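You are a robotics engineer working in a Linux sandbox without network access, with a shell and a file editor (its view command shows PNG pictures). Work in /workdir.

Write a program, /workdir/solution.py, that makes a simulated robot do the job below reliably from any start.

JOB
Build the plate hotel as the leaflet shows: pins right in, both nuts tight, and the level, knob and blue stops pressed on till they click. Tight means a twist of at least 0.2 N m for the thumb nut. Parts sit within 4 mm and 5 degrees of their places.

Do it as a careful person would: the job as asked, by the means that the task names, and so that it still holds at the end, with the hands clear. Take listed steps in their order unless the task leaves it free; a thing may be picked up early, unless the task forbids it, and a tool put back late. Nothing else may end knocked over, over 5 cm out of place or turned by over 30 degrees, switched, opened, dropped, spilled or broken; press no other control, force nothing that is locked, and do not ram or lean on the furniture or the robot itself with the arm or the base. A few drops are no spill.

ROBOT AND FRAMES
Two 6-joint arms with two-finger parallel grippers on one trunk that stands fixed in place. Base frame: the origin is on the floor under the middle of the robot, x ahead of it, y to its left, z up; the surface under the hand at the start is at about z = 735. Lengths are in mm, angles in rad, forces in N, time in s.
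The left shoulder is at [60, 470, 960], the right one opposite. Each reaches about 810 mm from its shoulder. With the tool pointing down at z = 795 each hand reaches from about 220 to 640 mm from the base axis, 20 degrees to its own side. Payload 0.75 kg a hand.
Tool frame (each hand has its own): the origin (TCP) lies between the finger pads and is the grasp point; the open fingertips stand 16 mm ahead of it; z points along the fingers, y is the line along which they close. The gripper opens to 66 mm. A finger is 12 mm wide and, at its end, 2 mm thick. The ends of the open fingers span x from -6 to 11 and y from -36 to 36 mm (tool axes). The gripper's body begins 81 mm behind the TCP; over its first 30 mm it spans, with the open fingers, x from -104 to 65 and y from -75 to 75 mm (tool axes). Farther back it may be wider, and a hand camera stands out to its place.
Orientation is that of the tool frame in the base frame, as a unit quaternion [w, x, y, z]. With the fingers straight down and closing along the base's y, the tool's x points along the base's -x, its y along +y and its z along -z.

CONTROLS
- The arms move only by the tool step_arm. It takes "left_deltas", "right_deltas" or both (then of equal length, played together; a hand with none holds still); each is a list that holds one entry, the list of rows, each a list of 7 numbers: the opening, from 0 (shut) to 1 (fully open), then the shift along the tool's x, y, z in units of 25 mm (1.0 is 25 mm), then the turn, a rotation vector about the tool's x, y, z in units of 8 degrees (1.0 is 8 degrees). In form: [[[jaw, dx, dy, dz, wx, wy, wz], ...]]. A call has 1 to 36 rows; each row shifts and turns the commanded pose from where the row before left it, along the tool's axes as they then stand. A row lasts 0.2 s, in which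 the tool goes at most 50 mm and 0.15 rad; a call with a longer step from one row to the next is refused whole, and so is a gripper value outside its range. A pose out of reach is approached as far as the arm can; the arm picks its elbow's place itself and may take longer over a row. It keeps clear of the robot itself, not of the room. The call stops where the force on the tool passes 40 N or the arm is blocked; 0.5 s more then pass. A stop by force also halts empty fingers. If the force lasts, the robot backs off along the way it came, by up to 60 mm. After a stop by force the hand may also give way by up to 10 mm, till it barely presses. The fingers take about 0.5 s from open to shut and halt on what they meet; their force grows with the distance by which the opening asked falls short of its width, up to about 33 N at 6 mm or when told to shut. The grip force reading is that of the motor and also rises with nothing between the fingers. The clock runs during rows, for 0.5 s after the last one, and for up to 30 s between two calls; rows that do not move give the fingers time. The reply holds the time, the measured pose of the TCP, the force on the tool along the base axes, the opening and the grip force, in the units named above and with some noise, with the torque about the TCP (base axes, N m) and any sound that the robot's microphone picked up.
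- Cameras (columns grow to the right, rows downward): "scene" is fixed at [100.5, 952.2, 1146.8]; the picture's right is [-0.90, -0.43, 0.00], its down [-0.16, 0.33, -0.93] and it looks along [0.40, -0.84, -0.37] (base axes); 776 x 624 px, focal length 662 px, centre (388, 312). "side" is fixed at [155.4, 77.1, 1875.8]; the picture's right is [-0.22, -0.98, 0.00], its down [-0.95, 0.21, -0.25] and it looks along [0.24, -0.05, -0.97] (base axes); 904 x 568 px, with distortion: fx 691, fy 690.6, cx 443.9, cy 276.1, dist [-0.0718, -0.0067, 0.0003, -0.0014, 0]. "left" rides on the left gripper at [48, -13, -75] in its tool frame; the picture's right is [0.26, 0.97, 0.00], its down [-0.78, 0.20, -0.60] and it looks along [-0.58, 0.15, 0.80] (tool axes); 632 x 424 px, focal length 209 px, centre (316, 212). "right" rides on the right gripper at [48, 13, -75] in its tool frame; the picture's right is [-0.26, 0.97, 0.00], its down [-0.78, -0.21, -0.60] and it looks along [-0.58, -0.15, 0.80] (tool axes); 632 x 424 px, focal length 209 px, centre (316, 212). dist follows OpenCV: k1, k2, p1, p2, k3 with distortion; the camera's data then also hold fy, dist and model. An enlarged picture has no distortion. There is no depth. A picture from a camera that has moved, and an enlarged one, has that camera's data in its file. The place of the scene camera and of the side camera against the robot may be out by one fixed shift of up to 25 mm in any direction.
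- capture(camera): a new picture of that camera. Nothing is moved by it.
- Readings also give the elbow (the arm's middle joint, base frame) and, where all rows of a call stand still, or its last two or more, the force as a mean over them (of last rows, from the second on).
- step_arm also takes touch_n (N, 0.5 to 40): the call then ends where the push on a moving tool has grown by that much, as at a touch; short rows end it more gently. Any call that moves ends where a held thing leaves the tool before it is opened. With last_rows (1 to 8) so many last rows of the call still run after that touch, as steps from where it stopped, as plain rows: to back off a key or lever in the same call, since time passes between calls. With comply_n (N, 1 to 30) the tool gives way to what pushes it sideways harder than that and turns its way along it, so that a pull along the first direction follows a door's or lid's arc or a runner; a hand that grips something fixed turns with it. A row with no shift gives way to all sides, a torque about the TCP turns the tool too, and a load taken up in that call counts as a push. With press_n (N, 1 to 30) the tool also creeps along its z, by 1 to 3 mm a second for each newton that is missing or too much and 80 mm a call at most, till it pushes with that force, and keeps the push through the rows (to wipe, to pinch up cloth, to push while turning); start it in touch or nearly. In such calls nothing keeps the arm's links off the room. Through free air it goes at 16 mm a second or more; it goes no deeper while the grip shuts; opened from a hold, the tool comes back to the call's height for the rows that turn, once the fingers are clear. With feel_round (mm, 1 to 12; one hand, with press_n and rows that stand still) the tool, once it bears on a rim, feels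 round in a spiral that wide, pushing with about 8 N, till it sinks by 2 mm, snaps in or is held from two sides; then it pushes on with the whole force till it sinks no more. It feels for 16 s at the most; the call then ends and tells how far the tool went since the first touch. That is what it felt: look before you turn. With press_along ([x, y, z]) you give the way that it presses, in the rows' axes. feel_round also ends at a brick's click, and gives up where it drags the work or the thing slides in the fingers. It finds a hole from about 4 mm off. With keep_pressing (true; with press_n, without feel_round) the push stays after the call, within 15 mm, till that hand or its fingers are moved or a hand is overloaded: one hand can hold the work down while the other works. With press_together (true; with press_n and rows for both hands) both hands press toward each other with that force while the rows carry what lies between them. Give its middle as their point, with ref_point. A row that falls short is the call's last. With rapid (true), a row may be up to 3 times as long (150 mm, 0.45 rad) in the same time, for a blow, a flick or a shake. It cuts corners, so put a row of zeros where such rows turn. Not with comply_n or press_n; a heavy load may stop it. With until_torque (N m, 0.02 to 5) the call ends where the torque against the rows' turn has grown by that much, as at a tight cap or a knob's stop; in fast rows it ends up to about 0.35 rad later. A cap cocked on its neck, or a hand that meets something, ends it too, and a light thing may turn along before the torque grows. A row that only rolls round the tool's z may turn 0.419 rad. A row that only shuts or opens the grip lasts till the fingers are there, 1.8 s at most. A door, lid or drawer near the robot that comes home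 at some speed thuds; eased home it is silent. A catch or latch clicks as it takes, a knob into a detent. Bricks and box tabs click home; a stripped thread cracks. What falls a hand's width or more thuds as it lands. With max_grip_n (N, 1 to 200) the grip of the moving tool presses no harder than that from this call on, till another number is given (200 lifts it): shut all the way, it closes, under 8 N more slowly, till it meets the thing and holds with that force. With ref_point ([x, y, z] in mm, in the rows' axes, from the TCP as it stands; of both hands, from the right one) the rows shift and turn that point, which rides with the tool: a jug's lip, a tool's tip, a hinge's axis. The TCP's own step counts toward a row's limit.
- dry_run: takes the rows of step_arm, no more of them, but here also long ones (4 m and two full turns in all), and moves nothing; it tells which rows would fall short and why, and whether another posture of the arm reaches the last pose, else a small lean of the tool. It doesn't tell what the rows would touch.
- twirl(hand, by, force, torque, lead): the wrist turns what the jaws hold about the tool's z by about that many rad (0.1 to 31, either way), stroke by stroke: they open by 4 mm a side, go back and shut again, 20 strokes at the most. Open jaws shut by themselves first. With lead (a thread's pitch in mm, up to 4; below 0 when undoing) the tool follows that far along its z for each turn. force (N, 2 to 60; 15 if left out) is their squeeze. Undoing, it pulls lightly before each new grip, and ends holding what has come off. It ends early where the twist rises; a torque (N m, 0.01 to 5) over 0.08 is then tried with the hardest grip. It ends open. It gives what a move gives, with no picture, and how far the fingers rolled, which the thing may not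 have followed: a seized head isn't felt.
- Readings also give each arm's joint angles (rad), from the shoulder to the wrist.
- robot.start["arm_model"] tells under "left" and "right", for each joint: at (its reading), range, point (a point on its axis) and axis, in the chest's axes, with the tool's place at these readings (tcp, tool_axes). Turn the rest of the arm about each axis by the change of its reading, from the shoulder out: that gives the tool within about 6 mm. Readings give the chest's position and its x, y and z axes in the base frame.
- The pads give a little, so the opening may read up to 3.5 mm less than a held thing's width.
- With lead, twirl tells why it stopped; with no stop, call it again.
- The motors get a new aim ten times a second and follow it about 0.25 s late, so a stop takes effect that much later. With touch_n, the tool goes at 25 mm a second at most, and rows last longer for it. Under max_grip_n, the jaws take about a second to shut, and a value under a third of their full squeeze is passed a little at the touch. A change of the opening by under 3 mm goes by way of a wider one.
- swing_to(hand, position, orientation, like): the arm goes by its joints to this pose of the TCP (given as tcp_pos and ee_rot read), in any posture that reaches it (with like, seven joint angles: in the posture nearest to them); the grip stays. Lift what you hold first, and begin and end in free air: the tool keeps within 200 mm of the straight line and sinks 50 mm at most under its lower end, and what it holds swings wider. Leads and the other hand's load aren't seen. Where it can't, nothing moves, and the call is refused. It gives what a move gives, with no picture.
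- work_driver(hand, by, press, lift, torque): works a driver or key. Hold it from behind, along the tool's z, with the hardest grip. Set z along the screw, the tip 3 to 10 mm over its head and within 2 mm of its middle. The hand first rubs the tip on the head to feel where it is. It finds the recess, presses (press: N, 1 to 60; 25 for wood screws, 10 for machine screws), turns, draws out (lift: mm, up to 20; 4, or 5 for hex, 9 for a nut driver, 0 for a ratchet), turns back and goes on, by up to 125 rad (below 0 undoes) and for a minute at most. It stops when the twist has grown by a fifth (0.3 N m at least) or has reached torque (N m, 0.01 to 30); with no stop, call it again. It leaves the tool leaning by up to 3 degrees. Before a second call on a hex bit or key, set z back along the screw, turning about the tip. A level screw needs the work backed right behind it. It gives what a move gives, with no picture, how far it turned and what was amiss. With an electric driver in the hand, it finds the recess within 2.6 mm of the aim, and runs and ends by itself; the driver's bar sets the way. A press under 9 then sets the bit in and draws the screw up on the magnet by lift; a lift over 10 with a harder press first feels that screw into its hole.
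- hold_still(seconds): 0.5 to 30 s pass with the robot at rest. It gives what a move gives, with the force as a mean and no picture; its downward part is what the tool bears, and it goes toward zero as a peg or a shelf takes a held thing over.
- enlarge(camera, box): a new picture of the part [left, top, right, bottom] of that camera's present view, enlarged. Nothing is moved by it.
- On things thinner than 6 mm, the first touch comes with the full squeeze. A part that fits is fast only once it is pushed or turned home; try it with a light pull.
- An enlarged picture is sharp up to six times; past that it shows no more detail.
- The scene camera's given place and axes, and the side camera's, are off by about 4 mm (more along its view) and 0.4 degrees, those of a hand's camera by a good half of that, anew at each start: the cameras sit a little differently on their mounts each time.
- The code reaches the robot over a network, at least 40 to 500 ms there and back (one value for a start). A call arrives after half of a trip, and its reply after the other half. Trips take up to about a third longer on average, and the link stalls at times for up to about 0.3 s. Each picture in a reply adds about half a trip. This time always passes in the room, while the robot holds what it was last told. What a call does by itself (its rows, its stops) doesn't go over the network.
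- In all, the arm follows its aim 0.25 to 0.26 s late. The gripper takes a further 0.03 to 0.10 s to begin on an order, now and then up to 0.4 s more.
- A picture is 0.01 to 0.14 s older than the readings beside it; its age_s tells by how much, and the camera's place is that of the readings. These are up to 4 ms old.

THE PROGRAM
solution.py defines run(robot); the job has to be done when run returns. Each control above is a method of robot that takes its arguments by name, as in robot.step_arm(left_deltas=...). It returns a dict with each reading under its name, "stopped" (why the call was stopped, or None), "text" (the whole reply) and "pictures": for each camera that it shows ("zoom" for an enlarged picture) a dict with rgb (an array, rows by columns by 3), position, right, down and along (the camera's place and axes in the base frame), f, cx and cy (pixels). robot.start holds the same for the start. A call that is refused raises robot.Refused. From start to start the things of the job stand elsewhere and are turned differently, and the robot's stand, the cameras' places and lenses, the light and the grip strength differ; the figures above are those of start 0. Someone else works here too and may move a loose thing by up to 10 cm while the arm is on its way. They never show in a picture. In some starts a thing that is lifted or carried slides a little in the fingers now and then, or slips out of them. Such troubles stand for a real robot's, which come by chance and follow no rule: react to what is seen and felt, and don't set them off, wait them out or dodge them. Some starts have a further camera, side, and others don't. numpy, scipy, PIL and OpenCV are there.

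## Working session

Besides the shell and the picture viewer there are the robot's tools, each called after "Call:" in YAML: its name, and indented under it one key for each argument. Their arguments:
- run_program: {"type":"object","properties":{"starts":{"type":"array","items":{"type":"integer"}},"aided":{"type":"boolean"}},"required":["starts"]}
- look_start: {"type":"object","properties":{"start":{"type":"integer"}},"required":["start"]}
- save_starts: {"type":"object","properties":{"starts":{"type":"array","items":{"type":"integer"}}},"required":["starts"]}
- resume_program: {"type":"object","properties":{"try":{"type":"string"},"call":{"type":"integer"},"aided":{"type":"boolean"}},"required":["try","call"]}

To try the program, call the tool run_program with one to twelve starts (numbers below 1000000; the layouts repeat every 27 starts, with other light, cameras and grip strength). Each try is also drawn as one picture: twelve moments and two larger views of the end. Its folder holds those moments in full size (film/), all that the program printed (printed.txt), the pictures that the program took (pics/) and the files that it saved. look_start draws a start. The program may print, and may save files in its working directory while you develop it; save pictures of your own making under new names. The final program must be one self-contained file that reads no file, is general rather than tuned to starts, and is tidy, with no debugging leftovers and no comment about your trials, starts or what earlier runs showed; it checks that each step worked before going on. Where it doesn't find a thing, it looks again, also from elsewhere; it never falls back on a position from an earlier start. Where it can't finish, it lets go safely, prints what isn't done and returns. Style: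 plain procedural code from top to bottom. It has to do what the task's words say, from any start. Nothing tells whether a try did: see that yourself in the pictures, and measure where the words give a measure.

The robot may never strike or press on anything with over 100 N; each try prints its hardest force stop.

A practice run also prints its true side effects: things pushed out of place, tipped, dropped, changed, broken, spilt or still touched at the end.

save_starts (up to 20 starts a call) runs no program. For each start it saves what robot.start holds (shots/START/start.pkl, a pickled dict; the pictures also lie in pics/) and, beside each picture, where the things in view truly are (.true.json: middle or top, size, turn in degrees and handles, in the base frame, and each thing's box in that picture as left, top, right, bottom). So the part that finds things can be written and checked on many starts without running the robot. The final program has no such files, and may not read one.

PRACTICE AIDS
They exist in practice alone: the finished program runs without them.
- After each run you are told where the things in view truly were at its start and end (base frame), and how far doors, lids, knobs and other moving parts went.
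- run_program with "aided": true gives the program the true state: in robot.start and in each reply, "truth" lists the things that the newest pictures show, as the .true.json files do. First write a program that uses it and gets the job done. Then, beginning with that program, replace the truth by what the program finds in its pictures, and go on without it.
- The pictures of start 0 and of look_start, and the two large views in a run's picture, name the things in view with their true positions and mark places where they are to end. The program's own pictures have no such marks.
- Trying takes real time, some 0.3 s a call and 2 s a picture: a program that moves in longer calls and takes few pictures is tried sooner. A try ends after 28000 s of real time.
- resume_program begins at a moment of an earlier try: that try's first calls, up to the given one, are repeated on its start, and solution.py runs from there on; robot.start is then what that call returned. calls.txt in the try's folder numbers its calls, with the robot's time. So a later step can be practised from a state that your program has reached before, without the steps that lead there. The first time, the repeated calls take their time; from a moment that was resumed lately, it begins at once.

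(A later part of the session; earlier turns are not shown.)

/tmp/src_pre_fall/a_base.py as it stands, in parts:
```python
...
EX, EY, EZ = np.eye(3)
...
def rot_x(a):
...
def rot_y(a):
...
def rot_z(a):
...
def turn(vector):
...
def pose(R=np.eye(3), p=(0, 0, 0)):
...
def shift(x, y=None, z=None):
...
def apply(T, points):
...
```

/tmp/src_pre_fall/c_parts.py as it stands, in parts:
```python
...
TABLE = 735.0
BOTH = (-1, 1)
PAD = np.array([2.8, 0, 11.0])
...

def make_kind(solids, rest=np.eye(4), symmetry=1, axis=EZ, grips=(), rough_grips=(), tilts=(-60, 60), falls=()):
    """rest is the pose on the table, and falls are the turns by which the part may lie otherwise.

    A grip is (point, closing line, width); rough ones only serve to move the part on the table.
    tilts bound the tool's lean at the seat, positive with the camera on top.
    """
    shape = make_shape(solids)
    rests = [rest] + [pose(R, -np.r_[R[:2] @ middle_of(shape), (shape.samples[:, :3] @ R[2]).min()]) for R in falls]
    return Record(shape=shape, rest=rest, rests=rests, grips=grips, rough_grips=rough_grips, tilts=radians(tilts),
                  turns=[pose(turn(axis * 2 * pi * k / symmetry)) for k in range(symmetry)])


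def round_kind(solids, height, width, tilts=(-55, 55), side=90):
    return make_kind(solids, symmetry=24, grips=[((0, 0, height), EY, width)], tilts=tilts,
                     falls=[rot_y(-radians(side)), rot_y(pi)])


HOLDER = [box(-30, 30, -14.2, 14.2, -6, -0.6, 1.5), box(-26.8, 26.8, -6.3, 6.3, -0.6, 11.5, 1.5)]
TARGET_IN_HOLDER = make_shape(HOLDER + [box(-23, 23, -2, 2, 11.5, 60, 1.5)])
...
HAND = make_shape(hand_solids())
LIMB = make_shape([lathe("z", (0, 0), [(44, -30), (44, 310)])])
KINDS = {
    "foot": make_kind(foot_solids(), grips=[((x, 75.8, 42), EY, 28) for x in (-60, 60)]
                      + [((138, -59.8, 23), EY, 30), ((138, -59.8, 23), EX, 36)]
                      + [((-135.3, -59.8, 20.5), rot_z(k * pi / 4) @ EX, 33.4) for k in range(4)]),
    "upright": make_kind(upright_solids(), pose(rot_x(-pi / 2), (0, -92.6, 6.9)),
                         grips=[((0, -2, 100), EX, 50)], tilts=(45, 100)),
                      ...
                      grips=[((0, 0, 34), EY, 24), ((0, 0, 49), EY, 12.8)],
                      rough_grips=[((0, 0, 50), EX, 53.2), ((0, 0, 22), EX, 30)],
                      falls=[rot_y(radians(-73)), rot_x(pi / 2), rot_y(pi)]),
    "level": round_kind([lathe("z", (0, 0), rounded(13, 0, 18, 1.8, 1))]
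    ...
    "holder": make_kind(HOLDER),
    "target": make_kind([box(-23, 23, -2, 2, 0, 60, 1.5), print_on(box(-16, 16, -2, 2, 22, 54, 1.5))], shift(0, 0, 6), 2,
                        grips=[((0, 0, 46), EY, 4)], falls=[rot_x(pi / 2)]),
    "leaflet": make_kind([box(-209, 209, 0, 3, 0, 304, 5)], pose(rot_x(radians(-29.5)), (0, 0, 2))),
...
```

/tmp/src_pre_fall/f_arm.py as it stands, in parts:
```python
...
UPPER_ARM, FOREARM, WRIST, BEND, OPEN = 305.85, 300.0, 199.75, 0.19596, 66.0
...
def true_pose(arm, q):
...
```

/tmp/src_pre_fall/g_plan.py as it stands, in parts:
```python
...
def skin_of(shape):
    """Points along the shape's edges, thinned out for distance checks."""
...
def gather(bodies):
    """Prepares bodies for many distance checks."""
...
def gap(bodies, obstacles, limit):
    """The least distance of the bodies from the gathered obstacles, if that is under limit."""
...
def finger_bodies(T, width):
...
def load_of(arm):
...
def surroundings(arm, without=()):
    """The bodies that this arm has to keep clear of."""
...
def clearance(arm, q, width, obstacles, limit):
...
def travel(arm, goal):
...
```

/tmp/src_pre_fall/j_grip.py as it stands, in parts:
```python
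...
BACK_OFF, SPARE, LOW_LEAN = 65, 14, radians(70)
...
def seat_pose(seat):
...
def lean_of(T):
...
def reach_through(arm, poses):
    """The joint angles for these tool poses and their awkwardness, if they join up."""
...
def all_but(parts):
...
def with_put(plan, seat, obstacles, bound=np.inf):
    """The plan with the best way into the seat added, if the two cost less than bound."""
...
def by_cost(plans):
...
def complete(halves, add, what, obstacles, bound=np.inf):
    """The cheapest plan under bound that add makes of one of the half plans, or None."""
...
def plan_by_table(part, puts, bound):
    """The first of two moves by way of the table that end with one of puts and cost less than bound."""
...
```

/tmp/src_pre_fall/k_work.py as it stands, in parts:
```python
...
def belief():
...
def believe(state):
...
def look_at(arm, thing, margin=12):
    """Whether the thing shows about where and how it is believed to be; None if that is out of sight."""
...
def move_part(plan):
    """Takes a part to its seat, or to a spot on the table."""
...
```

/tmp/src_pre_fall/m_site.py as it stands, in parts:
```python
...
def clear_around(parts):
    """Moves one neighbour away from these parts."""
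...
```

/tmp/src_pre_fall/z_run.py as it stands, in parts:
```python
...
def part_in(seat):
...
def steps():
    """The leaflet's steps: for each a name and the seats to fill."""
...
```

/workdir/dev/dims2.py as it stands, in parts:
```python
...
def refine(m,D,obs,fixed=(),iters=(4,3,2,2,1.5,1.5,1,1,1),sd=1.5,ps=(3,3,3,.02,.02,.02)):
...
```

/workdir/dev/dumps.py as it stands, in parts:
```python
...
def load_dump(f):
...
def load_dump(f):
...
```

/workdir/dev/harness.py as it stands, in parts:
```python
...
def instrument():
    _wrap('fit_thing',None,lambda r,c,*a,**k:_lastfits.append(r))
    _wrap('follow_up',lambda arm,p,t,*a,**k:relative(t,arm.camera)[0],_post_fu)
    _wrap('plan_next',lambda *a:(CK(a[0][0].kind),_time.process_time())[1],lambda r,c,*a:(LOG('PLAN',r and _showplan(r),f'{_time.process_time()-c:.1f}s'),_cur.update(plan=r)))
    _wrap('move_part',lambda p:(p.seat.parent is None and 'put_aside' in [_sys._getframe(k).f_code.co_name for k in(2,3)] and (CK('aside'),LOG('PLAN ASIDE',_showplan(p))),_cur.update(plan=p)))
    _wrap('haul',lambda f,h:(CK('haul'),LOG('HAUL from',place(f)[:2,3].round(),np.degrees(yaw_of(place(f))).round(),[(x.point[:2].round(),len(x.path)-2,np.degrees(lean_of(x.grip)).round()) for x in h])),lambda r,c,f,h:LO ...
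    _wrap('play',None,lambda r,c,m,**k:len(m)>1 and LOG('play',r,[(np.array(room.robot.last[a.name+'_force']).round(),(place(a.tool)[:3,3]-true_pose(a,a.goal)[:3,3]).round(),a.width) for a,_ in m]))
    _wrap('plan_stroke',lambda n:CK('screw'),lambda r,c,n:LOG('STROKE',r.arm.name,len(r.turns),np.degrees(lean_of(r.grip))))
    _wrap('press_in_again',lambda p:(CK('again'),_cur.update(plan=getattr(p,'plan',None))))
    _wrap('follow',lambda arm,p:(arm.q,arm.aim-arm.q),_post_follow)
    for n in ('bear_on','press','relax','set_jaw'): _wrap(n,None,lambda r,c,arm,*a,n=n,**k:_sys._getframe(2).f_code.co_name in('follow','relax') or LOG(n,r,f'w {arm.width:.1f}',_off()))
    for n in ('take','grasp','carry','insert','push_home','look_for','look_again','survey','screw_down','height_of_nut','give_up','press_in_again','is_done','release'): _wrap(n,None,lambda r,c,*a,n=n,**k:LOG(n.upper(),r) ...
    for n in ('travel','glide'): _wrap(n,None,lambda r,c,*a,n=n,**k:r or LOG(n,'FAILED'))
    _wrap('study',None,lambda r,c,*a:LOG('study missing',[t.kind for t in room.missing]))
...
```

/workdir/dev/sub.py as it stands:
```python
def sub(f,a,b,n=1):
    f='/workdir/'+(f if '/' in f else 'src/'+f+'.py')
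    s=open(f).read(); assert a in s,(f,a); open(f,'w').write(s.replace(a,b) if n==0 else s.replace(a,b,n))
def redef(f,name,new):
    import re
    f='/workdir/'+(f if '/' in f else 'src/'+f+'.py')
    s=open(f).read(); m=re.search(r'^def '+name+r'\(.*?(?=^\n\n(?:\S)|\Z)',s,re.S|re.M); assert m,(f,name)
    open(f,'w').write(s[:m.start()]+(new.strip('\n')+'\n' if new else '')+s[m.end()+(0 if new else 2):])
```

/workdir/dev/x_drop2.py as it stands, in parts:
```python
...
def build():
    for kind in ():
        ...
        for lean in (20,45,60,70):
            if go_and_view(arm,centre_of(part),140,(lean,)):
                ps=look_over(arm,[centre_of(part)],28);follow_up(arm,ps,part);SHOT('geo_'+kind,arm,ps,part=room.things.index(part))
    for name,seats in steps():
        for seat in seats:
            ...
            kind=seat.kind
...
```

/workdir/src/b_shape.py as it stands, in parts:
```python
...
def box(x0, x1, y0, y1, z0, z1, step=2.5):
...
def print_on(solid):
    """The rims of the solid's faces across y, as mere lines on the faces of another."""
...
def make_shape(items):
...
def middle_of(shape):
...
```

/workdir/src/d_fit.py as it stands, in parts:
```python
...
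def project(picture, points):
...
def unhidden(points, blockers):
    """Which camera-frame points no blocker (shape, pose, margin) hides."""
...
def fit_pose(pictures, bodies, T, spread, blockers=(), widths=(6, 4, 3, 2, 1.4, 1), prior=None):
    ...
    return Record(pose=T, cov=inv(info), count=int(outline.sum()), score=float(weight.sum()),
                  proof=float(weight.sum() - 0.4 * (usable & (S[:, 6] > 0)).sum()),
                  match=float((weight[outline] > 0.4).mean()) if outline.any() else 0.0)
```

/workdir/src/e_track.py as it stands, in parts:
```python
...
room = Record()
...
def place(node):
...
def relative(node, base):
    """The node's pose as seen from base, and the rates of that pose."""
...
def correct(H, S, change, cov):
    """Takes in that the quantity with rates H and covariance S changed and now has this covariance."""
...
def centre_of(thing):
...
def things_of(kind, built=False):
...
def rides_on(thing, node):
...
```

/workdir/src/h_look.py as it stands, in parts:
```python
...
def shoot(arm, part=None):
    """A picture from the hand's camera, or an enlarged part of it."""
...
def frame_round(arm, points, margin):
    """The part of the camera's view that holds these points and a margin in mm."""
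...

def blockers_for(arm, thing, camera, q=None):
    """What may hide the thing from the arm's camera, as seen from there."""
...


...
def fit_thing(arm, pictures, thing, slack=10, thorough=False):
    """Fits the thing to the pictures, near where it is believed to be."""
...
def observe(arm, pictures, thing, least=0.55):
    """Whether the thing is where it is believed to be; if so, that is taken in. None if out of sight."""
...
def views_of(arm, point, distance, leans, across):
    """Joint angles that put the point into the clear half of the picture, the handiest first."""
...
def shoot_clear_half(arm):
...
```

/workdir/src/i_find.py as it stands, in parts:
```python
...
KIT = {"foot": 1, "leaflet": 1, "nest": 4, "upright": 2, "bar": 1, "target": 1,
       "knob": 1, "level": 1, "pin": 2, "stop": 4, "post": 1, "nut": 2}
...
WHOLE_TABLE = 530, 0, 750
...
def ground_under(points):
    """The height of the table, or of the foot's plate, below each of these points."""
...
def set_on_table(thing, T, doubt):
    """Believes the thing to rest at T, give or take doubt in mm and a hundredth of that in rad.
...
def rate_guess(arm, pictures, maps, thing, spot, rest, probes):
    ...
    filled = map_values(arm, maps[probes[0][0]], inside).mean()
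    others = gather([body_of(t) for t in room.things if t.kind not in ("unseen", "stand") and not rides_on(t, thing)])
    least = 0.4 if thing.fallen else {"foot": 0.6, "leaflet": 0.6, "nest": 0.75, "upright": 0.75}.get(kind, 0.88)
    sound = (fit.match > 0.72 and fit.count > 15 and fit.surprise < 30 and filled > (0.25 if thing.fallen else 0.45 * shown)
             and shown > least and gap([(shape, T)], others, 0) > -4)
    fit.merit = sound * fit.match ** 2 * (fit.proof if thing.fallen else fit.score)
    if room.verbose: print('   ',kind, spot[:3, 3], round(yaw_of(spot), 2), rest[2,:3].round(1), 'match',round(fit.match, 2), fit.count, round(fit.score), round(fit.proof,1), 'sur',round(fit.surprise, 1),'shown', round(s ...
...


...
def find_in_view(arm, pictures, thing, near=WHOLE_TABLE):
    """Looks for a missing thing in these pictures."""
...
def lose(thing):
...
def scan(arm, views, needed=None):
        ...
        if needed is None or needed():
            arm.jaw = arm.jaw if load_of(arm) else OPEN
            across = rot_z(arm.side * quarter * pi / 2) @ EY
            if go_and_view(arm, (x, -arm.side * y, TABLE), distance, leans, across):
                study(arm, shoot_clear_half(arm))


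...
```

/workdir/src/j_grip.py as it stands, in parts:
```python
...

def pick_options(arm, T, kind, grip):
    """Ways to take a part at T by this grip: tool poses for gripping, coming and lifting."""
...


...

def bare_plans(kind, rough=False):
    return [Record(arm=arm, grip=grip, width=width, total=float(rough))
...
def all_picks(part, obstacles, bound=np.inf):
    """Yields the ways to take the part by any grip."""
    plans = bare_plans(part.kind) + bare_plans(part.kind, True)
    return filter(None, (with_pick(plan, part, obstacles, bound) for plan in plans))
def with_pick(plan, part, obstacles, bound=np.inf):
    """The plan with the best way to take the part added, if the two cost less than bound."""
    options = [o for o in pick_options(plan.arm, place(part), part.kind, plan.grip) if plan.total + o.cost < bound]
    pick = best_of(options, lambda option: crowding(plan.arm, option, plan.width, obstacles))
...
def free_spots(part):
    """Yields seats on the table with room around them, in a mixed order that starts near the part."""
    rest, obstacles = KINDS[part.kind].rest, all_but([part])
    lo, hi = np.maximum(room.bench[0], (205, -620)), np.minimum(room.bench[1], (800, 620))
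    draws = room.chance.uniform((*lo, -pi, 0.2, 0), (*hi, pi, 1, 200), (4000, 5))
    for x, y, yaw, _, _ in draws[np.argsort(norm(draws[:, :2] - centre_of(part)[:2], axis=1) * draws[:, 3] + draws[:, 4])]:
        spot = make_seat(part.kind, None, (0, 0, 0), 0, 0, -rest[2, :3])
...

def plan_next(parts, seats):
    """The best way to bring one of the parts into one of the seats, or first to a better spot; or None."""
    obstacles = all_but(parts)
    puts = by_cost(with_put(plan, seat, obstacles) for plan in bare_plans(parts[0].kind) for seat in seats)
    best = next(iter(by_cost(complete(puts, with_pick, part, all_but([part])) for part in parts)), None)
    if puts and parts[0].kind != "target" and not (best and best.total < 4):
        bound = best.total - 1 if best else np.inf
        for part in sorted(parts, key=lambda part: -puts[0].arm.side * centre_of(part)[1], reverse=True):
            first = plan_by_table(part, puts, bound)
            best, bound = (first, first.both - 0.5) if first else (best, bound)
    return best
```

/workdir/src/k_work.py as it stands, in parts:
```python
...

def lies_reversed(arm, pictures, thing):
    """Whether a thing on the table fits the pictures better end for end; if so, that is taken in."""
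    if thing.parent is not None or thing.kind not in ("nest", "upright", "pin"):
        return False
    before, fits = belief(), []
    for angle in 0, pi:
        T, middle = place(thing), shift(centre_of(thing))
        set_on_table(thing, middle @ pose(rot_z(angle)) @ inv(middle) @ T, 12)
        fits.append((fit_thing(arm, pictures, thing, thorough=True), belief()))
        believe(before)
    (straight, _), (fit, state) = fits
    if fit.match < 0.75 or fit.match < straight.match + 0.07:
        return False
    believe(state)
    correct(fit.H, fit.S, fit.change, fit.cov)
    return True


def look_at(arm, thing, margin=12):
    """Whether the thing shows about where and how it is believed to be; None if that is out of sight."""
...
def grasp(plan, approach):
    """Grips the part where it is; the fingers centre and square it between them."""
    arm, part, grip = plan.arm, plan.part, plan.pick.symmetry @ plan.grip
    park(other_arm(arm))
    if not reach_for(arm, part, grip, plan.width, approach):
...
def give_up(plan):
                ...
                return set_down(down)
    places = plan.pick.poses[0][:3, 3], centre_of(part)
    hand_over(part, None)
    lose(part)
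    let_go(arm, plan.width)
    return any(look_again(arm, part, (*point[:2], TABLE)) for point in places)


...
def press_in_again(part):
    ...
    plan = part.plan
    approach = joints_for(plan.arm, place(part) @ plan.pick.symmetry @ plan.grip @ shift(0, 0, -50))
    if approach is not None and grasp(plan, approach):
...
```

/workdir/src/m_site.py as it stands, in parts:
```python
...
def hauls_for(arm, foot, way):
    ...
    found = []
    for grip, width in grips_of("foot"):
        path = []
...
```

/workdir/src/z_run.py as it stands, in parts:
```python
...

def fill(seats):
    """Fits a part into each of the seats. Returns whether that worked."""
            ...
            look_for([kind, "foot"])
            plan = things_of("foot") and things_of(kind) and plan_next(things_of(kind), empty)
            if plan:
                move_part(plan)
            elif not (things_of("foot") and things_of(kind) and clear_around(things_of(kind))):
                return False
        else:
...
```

View /workdir/v/a.png

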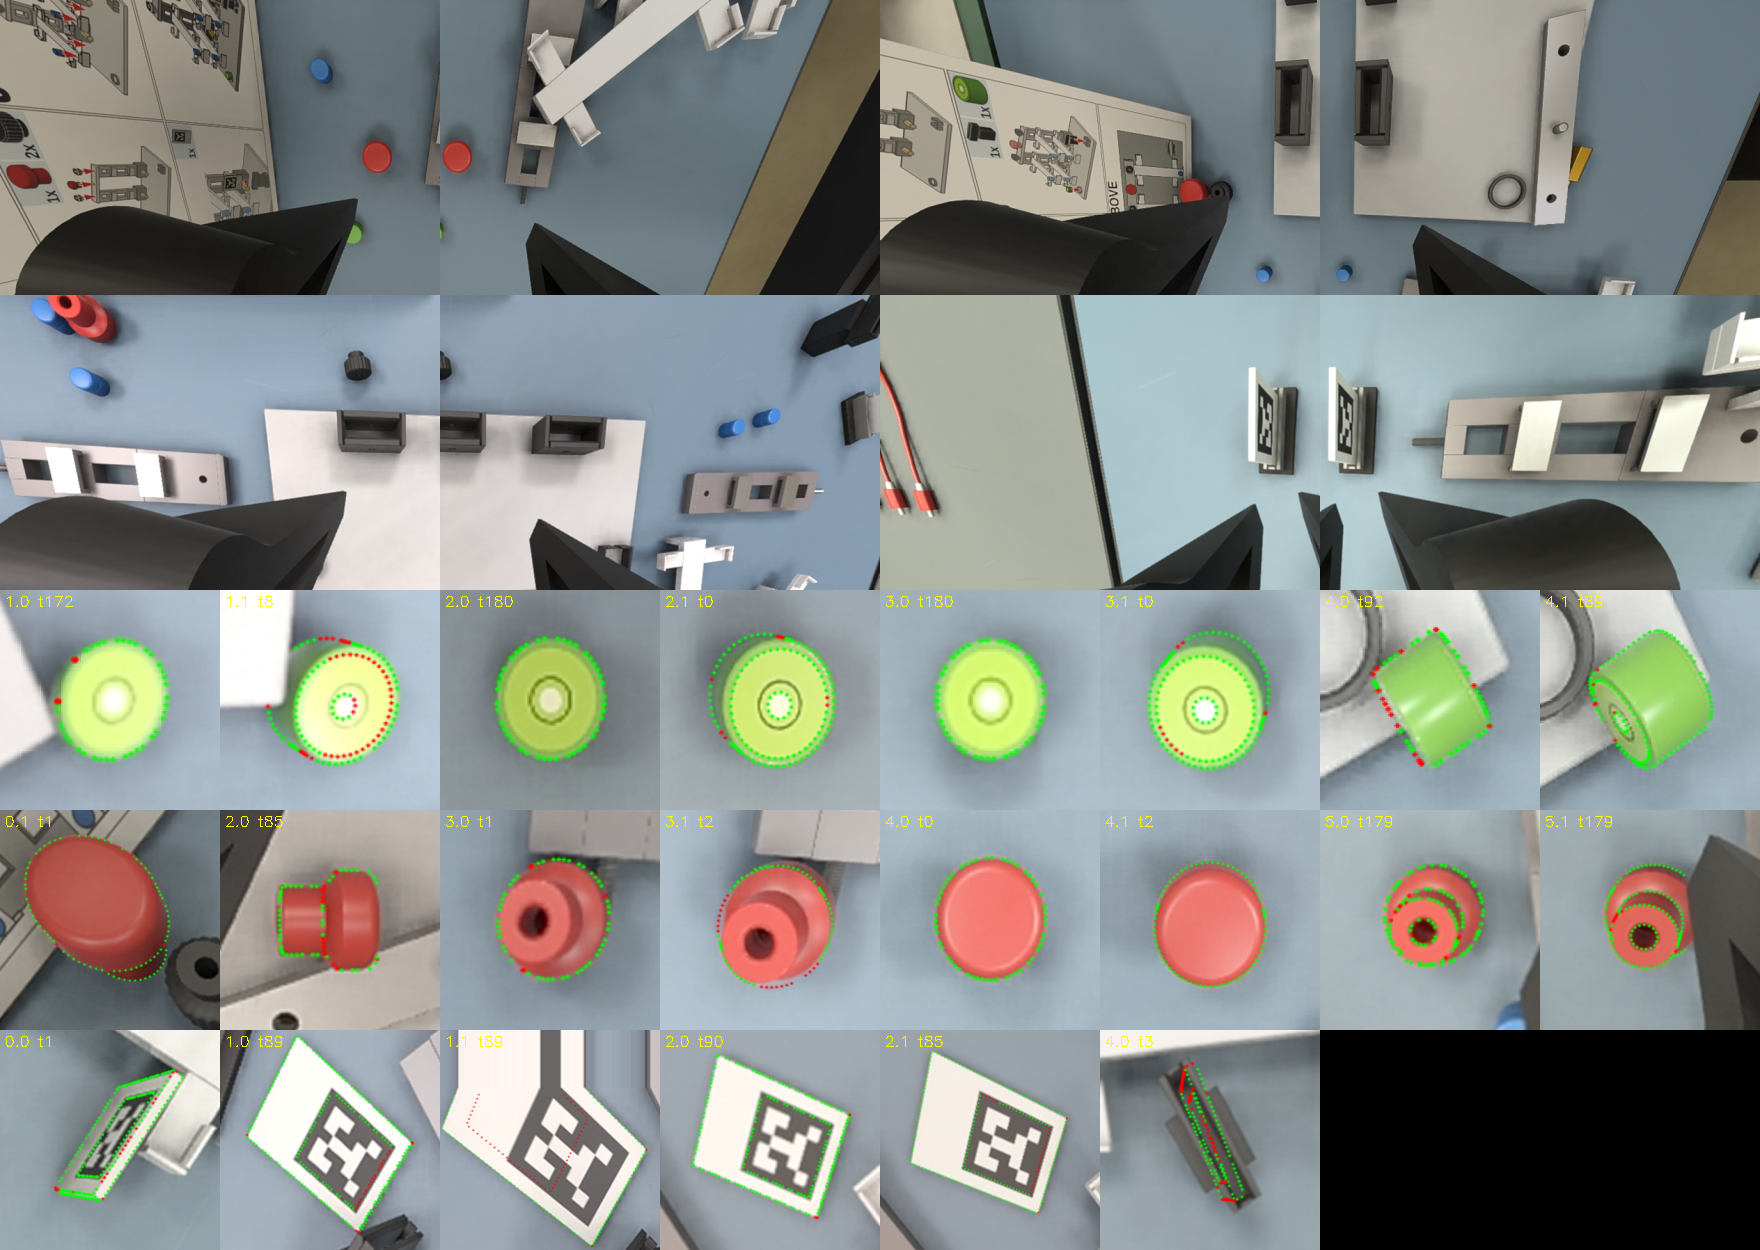

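```bash
cd /workdir && python dev/t_fall.py knob 3 | cut -c1-150;python dev/t_fall.py level 2 | grep -v False | cut -c1-150; cat > /tmp/a.py <<'E'
exec(open('/workdir/dev/dumps.py').read())
c=pickle.load(open('data/cases.pkl','rb'))
obs=[]
for i,v in ((1,0),(1,1),(2,0),(2,1),(0,0)):
    d,arm,pics=load_dump(c['target'][i]['files'][v]);t=[t for t in room.missing if t.kind=='target'][-1];t.fallen=True
    find_in_view(arm,pics,t,(*c['target'][i]['at'][:2],220));Z=relative(t,arm.camera)[0]
    p=min(pics,key=lambda p:norm(project(p,apply(Z,(0,0,30)))-p.size/2))
    obs.append((p,Z,blockers_for(arm,t,place(arm.camera))))
refine(lambda D:[box(-23,23,-2,2,0,60,1.5),print_on(box(-D.w,D.w,-2,2,D.a,D.b,1.5))],dict(w=16.4,a=22,b=55),obs)
E
python /tmp/a.py
```

```text
    knob [529.26 355.39 735.  ] 0.0 [0. 0. 1.] match 1.0 46 34 15.5 sur 1.6 shown 1.0 filled 0.99 True
    knob [529.26 357.89 735.  ] 3.12 [1.  0.  0.1] match 0.59 78 33 1.4 sur 0.6 shown 1.0 filled 0.86 False
    knob [529.26 357.89 735.  ] -2.38 [1.  0.  0.1] match 0.29 79 19 -12.8 sur 3.6 shown 1.0 filled 1.0 False
    knob [529.26 357.89 735.  ] -1.59 [1.  0.  0.1] match 0.36 74 22 -8.1 sur 1.5 shown 1.0 filled 0.94 False
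    knob [529.26 357.89 735.  ] -0.81 [1.  0.  0.1] match 0.43 76 24 -6.0 sur 2.1 shown 1.0 filled 0.95 False
    knob [529.26 357.89 735.  ] -0.02 [1.  0.  0.1] match 0.43 77 26 -5.2 sur 0.7 shown 1.0 filled 0.96 False
    knob [529.26 357.89 735.  ] 0.76 [1.  0.  0.1] match 0.38 61 17 -7.6 sur 0.4 shown 1.0 filled 0.96 False
    knob [529.26 357.89 735.  ] 1.55 [1.  0.  0.1] match 0.4 73 22 -7.3 sur 1.1 shown 1.0 filled 0.96 False
    knob [529.26 357.89 735.  ] 2.34 [1.  0.  0.1] match 0.49 80 31 -1.1 sur 2.0 shown 1.0 filled 0.99 False
    knob [529.26 360.39 735.  ] 0.0 [-0.  0. -1.] match 0.84 80 54 16.9 sur 0.2 shown 1.0 filled 0.99 True
knob 3.0 at [567. 348. 821.] 0.5s FOUND [531. 359. 747.] tilt 1
    knob [531.76 355.39 735.  ] 0.0 [0. 0. 1.] match 0.81 70 41 12.8 sur 4.1 shown 1.0 filled 1.0 True
    knob [529.26 355.39 735.  ] -1.77 [1.  0.  0.1] match 0.3 77 29 -1.3 sur 2.0 shown 1.0 filled 0.99 False
    knob [529.26 355.39 735.  ] -0.99 [1.  0.  0.1] match 0.3 98 36 -9.1 sur 2.9 shown 1.0 filled 0.97 False
    knob [529.26 355.39 735.  ] -0.2 [1.  0.  0.1] match 0.45 98 51 6.4 sur 0.2 shown 1.0 filled 0.98 False
    knob [529.26 355.39 735.  ] 0.58 [1.  0.  0.1] match 0.32 97 23 -15.3 sur 1.8 shown 1.0 filled 0.97 False
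    knob [529.26 355.39 735.  ] 1.37 [1.  0.  0.1] match 0.5 103 36 -5.2 sur 3.9 shown 1.0 filled 1.0 False
    knob [529.26 355.39 735.  ] 2.15 [1.  0.  0.1] match 0.44 101 33 -7.6 sur 4.0 shown 1.0 filled 0.97 False
    knob [529.26 355.39 735.  ] 2.94 [1.  0.  0.1] match 0.39 103 30 -11.1 sur 6.8 shown 1.0 filled 0.99 False
    knob [529.26 355.39 735.  ] -2.56 [1.  0.  0.1] match 0.42 106 33 -9.2 sur 3.7 shown 1.0 filled 0.95 False
    knob [529.26 360.39 735.  ] 0.0 [-0.  0. -1.] match 0.68 110 61 10.0 sur 3.2 shown 1.0 filled 1.0 False
knob 3.1 at [567. 348. 821.] 0.6s FOUND [532. 359. 745.] tilt 2
    level [515.11 444.17 735.  ] 0.0 [0. 0. 1.] match 1.0 43 46 10.7 sur 0.1 shown 1.0 filled 1.0 True
    level [512.61 446.67 735.  ] 0.0 [-0.  0. -1.] match 1.0 42 32 14.8 sur 0.4 shown 1.0 filled 1.0 True
level 2.0 at [515. 449. 789.] 0.4s FOUND [514. 446. 743.] tilt 180
    level [515.11 444.17 735.  ] 0.0 [0. 0. 1.] match 0.97 64 87 37.9 sur 0.3 shown 1.0 filled 0.99 True
    level [512.61 444.17 735.  ] 0.0 [-0.  0. -1.] match 0.94 72 49 20.4 sur 0.6 shown 1.0 filled 0.99 True
level 2.1 at [515. 449. 789.] 0.4s FOUND [515. 444. 743.] tilt 0
w=16.9(0.1) a=21.2(0.1) b=55.2(0.1) [0.98 0.98 0.97 1.   0.88]
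  moved [-0.03 -1.53 -0.57  0.01 -0.    0.  ]
  moved [-0.57 -2.95  0.08 -0.01  0.01 -0.02]
  moved [-0.03 -1.84 -0.35  0.   -0.    0.  ]
  moved [ 0.1  -0.91 -0.16  0.03 -0.   -0.  ]
  moved [-0.32  0.48 -2.24 -0.   -0.   -0.01]
```

```bash
cd /workdir && cat > /tmp/e.py <<'E'
exec(open('/workdir/dev/sub.py').read())
sub('c_parts','print_on(box(-16, 16, -2, 2, 22, 54, 1.5))], shift(0, 0, 6), 2,\n                        grips=[((0, 0, 46), EY, 4)], falls=[rot_x(pi / 2)]),',
 'print_on(box(-17, 17, -2, 2, 21.2, 55.2, 1.5))],\n                        shift(0, 0, 6), 2, falls=[rot_x(pi / 2)], fine=[((0, 0, 46), EY, 4)], rough=[((0, 0, 40), EX, 46)]),')
redef('c_parts','make_kind','''
def make_kind(solids, rest=np.eye(4), symmetry=1, axis=EZ, tilts=(-60, 60), falls=(), **grips):
    """rest is the pose on the table, and falls are the turns by which the part may lie otherwise.

    A grip is (point, closing line, width). The fine ones fit the part; the rough ones mainly
    move it on the table, and the inverted ones take it when it stands on its head.
    tilts bound the tool's lean at the seat, positive with the camera on top.
    """
    shape = make_shape(solids)
    rests = [rest] + [pose(R, -np.r_[R[:2] @ middle_of(shape), (shape.samples[:, :3] @ R[2]).min()]) for R in falls]
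    return Record(shape=shape, rest=rest, rests=rests, grips=grips, tilts=radians(tilts),
                  turns=[pose(turn(axis * 2 * pi * k / symmetry)) for k in range(symmetry)])
''')
redef('c_parts','round_kind','''
def round_kind(solids, height, width, tilts=(-55, 55), side=90):
    return make_kind(solids, symmetry=24, tilts=tilts, falls=[rot_y(-radians(side)), rot_y(pi)],
                     fine=[((0, 0, height), EY, width)], inverted=[((0, 0, 21.5 if height > 18 else 10.5), EY, width)])
''')
sub('c_parts','rough_grips=','rough=',0)
s=open('src/c_parts.py').read();a,b=s.split('KINDS = {');open('src/c_parts.py','w').write(a+'KINDS = {'+b.replace('grips=','fine='))
sub('c_parts','''((0, 0, 22), EX, 30)],
''','''((0, 0, 22), EX, 30)], inverted=[((0, 0, 26), EY, 24)],
''')
sub('d_fit','weight.sum() - 0.4 *','weight.sum() - 0.25 *')
sub('i_find','fit.merit = sound * fit.match ** 2 * (fit.proof if thing.fallen else fit.score)','fit.merit = sound * (fit.proof if thing.fallen else fit.match ** 2 * fit.score)')
sub('i_find','not in ("unseen", "stand") and not rides_on(t, thing)])','not in ("unseen", "stand") and not rides_on(t, thing)\n                     and (kind, t.kind) != ("target", "holder")])')
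redef('h_look','go_and_view','''
def shows_from(arm, q, thing):
    """Whether little hides the thing from the camera at these joint angles."""
    camera = true_pose(arm, q) @ arm.camera.local
    points = apply(inv(camera) @ place(thing), (skin_of(thing.shape) + middle_of(thing.shape)) / 2)
    return unhidden(points, blockers_for(arm, thing, camera)).mean() > 0.85


def go_and_view(arm, point, distance, leans=(0, 15, 30, 45), across=None, thing=None):
    """Brings the camera to where it sees the point, and the thing if one is given.

    The picture's right is along across, if that is given. Empty fingers open, to hide less.
    """
    obstacles, arm.jaw = gather(surroundings(arm)), arm.jaw if load_of(arm) else OPEN
    for q in views_of(arm, point, distance, leans, across):
        if (clearance(arm, q, max(arm.jaw, arm.width), obstacles, 30) >= 30
                and (thing is None or shows_from(arm, q, thing)) and travel(arm, q)):
            return True
    return False


def look_over(arm, points, margin):
    """The camera's whole view and, if the points fill little of it, an enlargement of them."""
    part = frame_round(arm, points, margin)
    return [shoot(arm)] + ([] if part is None else [shoot(arm, part)])
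''')
redef('k_work','look_over','')
sub('h_look','def blockers_for(arm, thing, camera, q=None):','def blockers_for(arm, thing, camera):')
sub('i_find','''            arm.jaw = arm.jaw if load_of(arm) else OPEN
''','')
redef('i_find','study','''
def make_sure(arm, thing):
    """Finds a fallen thing anew from close by. False if it was a mistake."""
    middle, size = centre_of(thing), norm(thing.shape.hi - thing.shape.lo)
    if thing.fallen and any(go_and_view(arm, middle, distance + 0.7 * size, (30, 45, 60), thing=thing)
                            for distance in (110, 200)):
        pictures = look_over(arm, apply(place(thing), skin_of(thing.shape)), 15 + size / 6)
        lose(thing)
        return find_in_view(arm, pictures, thing, (*middle[:2], 20 + size / 2))
    return True


def study(arm, near=WHOLE_TABLE):
    """Follows up the known things in the camera's view and looks for the missing ones."""
    pictures = shoot_clear_half(arm)
    for thing in sorted(room.things, key=lambda t: -norm(t.shape.hi)):
        if thing.kind in KIT and thing.kind != "leaflet":
            observe(arm, pictures, thing, 0.65)
    found = []
    for kind in KIT:
        found += itertools.takewhile(lambda thing: find_in_view(arm, pictures, thing, near),
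                                     [t for t in room.missing if t.kind == kind])
    for thing in found:
        make_sure(arm, thing)
''')
sub('i_find','study(arm, shoot_clear_half(arm))','study(arm)')
redef('k_work','lies_reversed','''
def lies_reversed(arm, pictures, thing):
    """Whether a loose thing fits the pictures better end for end; if so, that is taken in."""
    long = thing.kind in ("nest", "upright", "pin")
    if thing.parent is not None or not (long or (thing.fallen and thing.kind in ("stop", "level"))):
        return False
    before, fits, middle = belief(), [], shift(middle_of(thing.shape))
    for angle in 0, pi:
        flip = rot_z(angle) if thing.kind in ("nest", "pin") else rot_y(angle)
        set_on_table(thing, place(thing) @ middle @ pose(flip) @ inv(middle), 12 if long else 2)
        fits.append((fit_thing(arm, pictures, thing, thorough=long), belief()))
        believe(before)
    (straight, _), (fit, state) = fits
    if fit.match < 0.75 or (fit.match < straight.match + 0.07 if long else fit.proof < straight.proof + 4):
        return False
    believe(state)
    correct(fit.H, fit.S, fit.change, fit.cov)
    return True
''')
redef('k_work','look_again','''
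def search_round(arm, thing, point):
    """Looks for a missing thing that may have fallen from this point."""
    thing.fallen = thing.kind != "foot" and thing.shape is not TARGET_IN_HOLDER
    for distance, leans, across in (370, (0, 15, 30), EY), (370, (0, 15, 30), EX), (300, (45, 60), None):
        if thing in room.missing and go_and_view(arm, (*point[:2], TABLE), distance, leans, across):
            study(arm, (*point[:2], 320))


def look_again(arm, thing):
    """Looks for a thing that has just been missed: where it was, then on the table round that."""
    middle = centre_of(thing)
    for distance, leans in (200, (0, 15, 30, 45)), (330, (0, 15, 30)), (260, (30, 45)):
        if go_and_view(arm, middle, distance, leans):
            if thing in room.things and look_at(arm, thing):
                return
            if not thing.built and thing in room.things:
                lose(thing)
            if (thing in room.missing and find_in_view(arm, shoot_clear_half(arm), thing, (*middle[:2], 170))
                    and make_sure(arm, thing)):
                return
    if thing in room.things:
        lose(thing)
    search_round(arm, thing, middle)
''')
sub('k_work','''    places = plan.pick.poses[0][:3, 3], centre_of(part)
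''','')
sub('k_work','''    return any(look_again(arm, part, (*point[:2], TABLE)) for point in places)
''','''    search_round(arm, part, centre_of(part))
''')
sub('k_work','plan.arm, plan.part, plan.pick.symmetry @ plan.grip\n','plan.arm, plan.part, plan.pick.grip\n')
sub('k_work','place(part) @ plan.pick.symmetry @ plan.grip @','place(part) @ plan.pick.grip @')
redef('j_grip','grips_of','''
def grips_of(kind, sort="fine"):
    """The tool's poses on the part, each with the width that it grips."""
    found, grips, rest = [], KINDS[kind].grips.get(sort, ()), KINDS[kind].rests[-(sort == "inverted")]
    for (point, across, width), angle, flip in itertools.product(grips, np.arange(48) * pi / 24, BOTH):
        along, closing = turn(across * angle) @ -EZ, flip * across
        R = np.c_[np.cross(closing, along), closing, along]
        grip = pose(R, point - R @ PAD)
        grip = shift(rest[2, :3] * lift_for(rest @ grip, width, TABLE)) @ grip
        if ((len(KINDS[kind].turns) != 24 or angle <= pi) and lean_of(rest @ grip) < LOW_LEAN and gap(
                finger_bodies(grip, width + 5) + [(HAND, grip)], gather([(KINDS[kind].shape, np.eye(4))]), 1) > 0):
            found.append((grip, width))
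    return found


def lift_for(tool, width, ground):
    """By how much the tool has to be raised for its open fingertips to clear the ground."""
    lowest = tool[2] @ (3.05, 0, 15.7, 1) - np.abs(tool[2, :2]) @ (4.75, (width + SPARE) / 2 + 2)
    return max(0, ground + 2.5 - lowest)
''')
redef('j_grip','pick_options','''
def pick_options(plan, part):
    """Ways to take the part by the plan's grip: tool poses for gripping, coming and lifting.

    The grip is raised as far as the ground asks for; for a thin part the fingertips then go down to it.
    """
    found, T, ground = [], place(part), ground_under([centre_of(part)])[0]
    for symmetry in KINDS[part.kind].turns:
        tool = T @ symmetry @ plan.grip
        lift = lift_for(tool, plan.width, ground)
        if lean_of(tool) < LOW_LEAN and lift < 9:
            tool = shift(0, 0, lift) @ tool
            option = reach_through(plan.arm, [tool, tool @ shift(0, 0, -BACK_OFF), shift(0, 0, 45) @ tool])
            if option:
                option.symmetry, option.grip = symmetry, inv(T) @ shift(0, 0, -np.clip(lift - 4.5, 0, 2.5)) @ tool
                option.cost += 0.6 * lean_of(tool) ** 2 + 0.25 * lift
                found.append(option)
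    return sorted(found, key=lambda option: option.cost)
''')
sub('j_grip','pick_options(plan.arm, place(part), part.kind, plan.grip)','pick_options(plan, part)')
redef('j_grip','bare_plans','''
def bare_plans(kind, sort="fine"):
    return [Record(arm=arm, grip=grip, width=width, total=float(sort == "rough"))
            for arm in room.arms for grip, width in grips_of(kind, sort)]


def is_inverted(part):
    return len(KINDS[part.kind].rests) > 2 and place(part)[2, 2] < -0.5
''')
sub('j_grip','bare_plans(part.kind, True)','bare_plans(part.kind, "inverted" if is_inverted(part) else "rough")')
sub('j_grip','''    """Yields seats on the table with room around them, in a mixed order that starts near the part."""
    rest, obstacles = KINDS[part.kind].rest, all_but([part])''','''    """Yields seats on the table with room around them, in a mixed order that starts near the part.

    A part that stands on its head is to lie on its side there.
    """
    rest, obstacles = KINDS[part.kind].rests[int(is_inverted(part))], all_but([part])''')
redef('j_grip','plan_next','''
def plan_next(parts, seats):
    """The best way to bring one of the parts into one of the seats, or first to a better spot; or None."""
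    kind, obstacles = parts[0].kind, all_but(parts)
    plans = bare_plans(kind) + (bare_plans(kind, "rough") if kind == "target" and parts[0].fallen else [])
    puts = by_cost(with_put(plan, seat, obstacles) for plan in plans for seat in seats)
    best = next(iter(by_cost(complete(puts, with_pick, part, all_but([part])) for part in parts)), None)
    if puts and kind != "target" and not (best and best.total < 4):
        bound = best.total - 1 if best else np.inf
        for part in sorted(parts, key=lambda part: puts[0].arm.side * centre_of(part)[1]):
            first = plan_by_table(part, puts, bound)
            best, bound = (first, first.both - 0.5) if first else (best, bound)
    return best
''')
sub('z_run','''            plan = things_of("foot") and things_of(kind) and plan_next(things_of(kind), empty)
            if plan:
                move_part(plan)
            elif not (things_of("foot") and things_of(kind) and clear_around(things_of(kind))):
                return False''','''            if not (things_of("foot") and things_of(kind) and advance(things_of(kind), empty)):
                return False''')
sub('z_run','def fill(seats):','''def advance(parts, seats):
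    """Makes the next move toward filling the seats, with a fallen part first. False if there is none."""
    fallen = [part for part in parts if part.fallen]
    plan = (fallen and plan_next(fallen, seats)) or plan_next(parts, seats)
    if plan:
        move_part(plan)
    return bool(plan) or clear_around(parts)


def fill(seats):''')
E
python /tmp/e.py; grep -n "grips_of\|\.grips" src/* | grep -v "^src/j_grip"; cat dev/tp.py | head -40; cat dev/allplan.sh
```

```text
src/l_nut.py:29:                for arm in room.arms for grip, _ in grips_of("nut") if lean_of(grip) < radians(48)),
src/m_site.py:71:    for grip, width in grips_of("foot"):
import sys
exec(open('dev/t_plan.py').read().rsplit("if __name__",1)[0])
cd /workdir
export OMP_NUM_THREADS=1
timeout 560 python dev/t_plan.py 0 $1 > /tmp/p1.txt 2>&1 &
timeout 560 python dev/t_plan.py 0 $2 > /tmp/p2.txt 2>&1; wait; cat /tmp/p1.txt /tmp/p2.txt
```

```bash
cd /workdir && python - <<'E'
exec(open('/workdir/dev/sub.py').read())
sub('j_grip','lift_for(rest @ grip, width, TABLE)','lift_for(rest @ grip, width, 0)')
E
cat > dev/t_fall2.py <<'E'
exec(open('/workdir/dev/dumps.py').read())
c=pickle.load(open('data/cases.pkl','rb'))
def press_in_again(p): pass
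def show(plan):
    f=lambda o:f"lean {np.degrees(lean_of(o.poses[0])):.0f} c {o.cost:.1f}+{o.total-o.cost:.1f}"
    return f"{plan.arm.name} -> {'table' if plan.seat.parent is None else 'seat'} {seat_pose(plan.seat)[:3,3].round()} | pick {f(plan.pick)} | put {f(plan.put)} | total {plan.total:.1f}"
for k in sys.argv[1].split(','):
    for i,case in enumerate(c[k]):
        if len(sys.argv)>2 and str(i) not in sys.argv[2:]: continue
        for f in case['files']:
            d,arm,pics=load_dump(f);room.verbose=0
            thing=[t for t in room.missing if t.kind==k][-1];thing.fallen=True
            if not find_in_view(arm,pics,thing,(*case['at'][:2],220)): continue
            ghosts=[t for t in room.nodes if getattr(t,'ghost',0)]
            for t in ghosts: t.fallen=False;t.shape=KINDS[t.kind].shape
            room.things+=ghosts
            seats=next([s for s in seats if not part_in(s)] for n,seats in steps() if any(not part_in(s) for s in seats))
            print(k,i,centre_of(thing).round(),'tilt',round(np.degrees(np.arccos((place(thing)@inv(KINDS[k].rest))[2,2]))),end=': ')
            for n in range(4):
                t0=time.time();plan=plan_next([thing],seats)
                print(plan and show(plan),f'{time.time()-t0:.0f}s',end=' || ',flush=True)
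                if not plan or plan.seat.parent is not None: break
                thing.local=plan.seat.local
            print();break
E
(python dev/t_fall2.py stop,level,target > /tmp/o1 2>&1 &  python dev/t_fall2.py nut,knob,post,pin,bar > /tmp/o2 2>&1; wait); cat /tmp/o1 /tmp/o2| cut -c1-250
```

```text
Traceback (most recent call last):
  File "/workdir/dev/t_fall2.py", line 1, in <module>
    exec(open('/workdir/dev/dumps.py').read())
    ~~~~^^^^^^^^^^^^^^^^^^^^^^^^^^^^^^^^^^^^^^
  File "<string>", line 1, in <module>
  File "<string>", line 1, in <module>
  File "<string>", line 3, in <module>
  File "/workdir/src/c_parts.py", line 108, in <module>
    "pin": make_kind(pin_solids(), shift(0, 15, 8), 6, EY, [((0, -18, 1), EX, 18.4)], tilts=(0, 50)),
           ~~~~~~~~~^^^^^^^^^^^^^^^^^^^^^^^^^^^^^^^^^^^^^^^^^^^^^^^^^^^^^^^^^^^^^^^^^^^^^^^^^^^^^^^^
TypeError: make_kind() got multiple values for argument 'tilts'
Traceback (most recent call last):
  File "/workdir/dev/t_fall2.py", line 1, in <module>
    exec(open('/workdir/dev/dumps.py').read())
    ~~~~^^^^^^^^^^^^^^^^^^^^^^^^^^^^^^^^^^^^^^
  File "<string>", line 1, in <module>
  File "<string>", line 1, in <module>
  File "<string>", line 3, in <module>
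  File "/workdir/src/c_parts.py", line 108, in <module>
    "pin": make_kind(pin_solids(), shift(0, 15, 8), 6, EY, [((0, -18, 1), EX, 18.4)], tilts=(0, 50)),
           ~~~~~~~~~^^^^^^^^^^^^^^^^^^^^^^^^^^^^^^^^^^^^^^^^^^^^^^^^^^^^^^^^^^^^^^^^^^^^^^^^^^^^^^^^
TypeError: make_kind() got multiple values for argument 'tilts'
```

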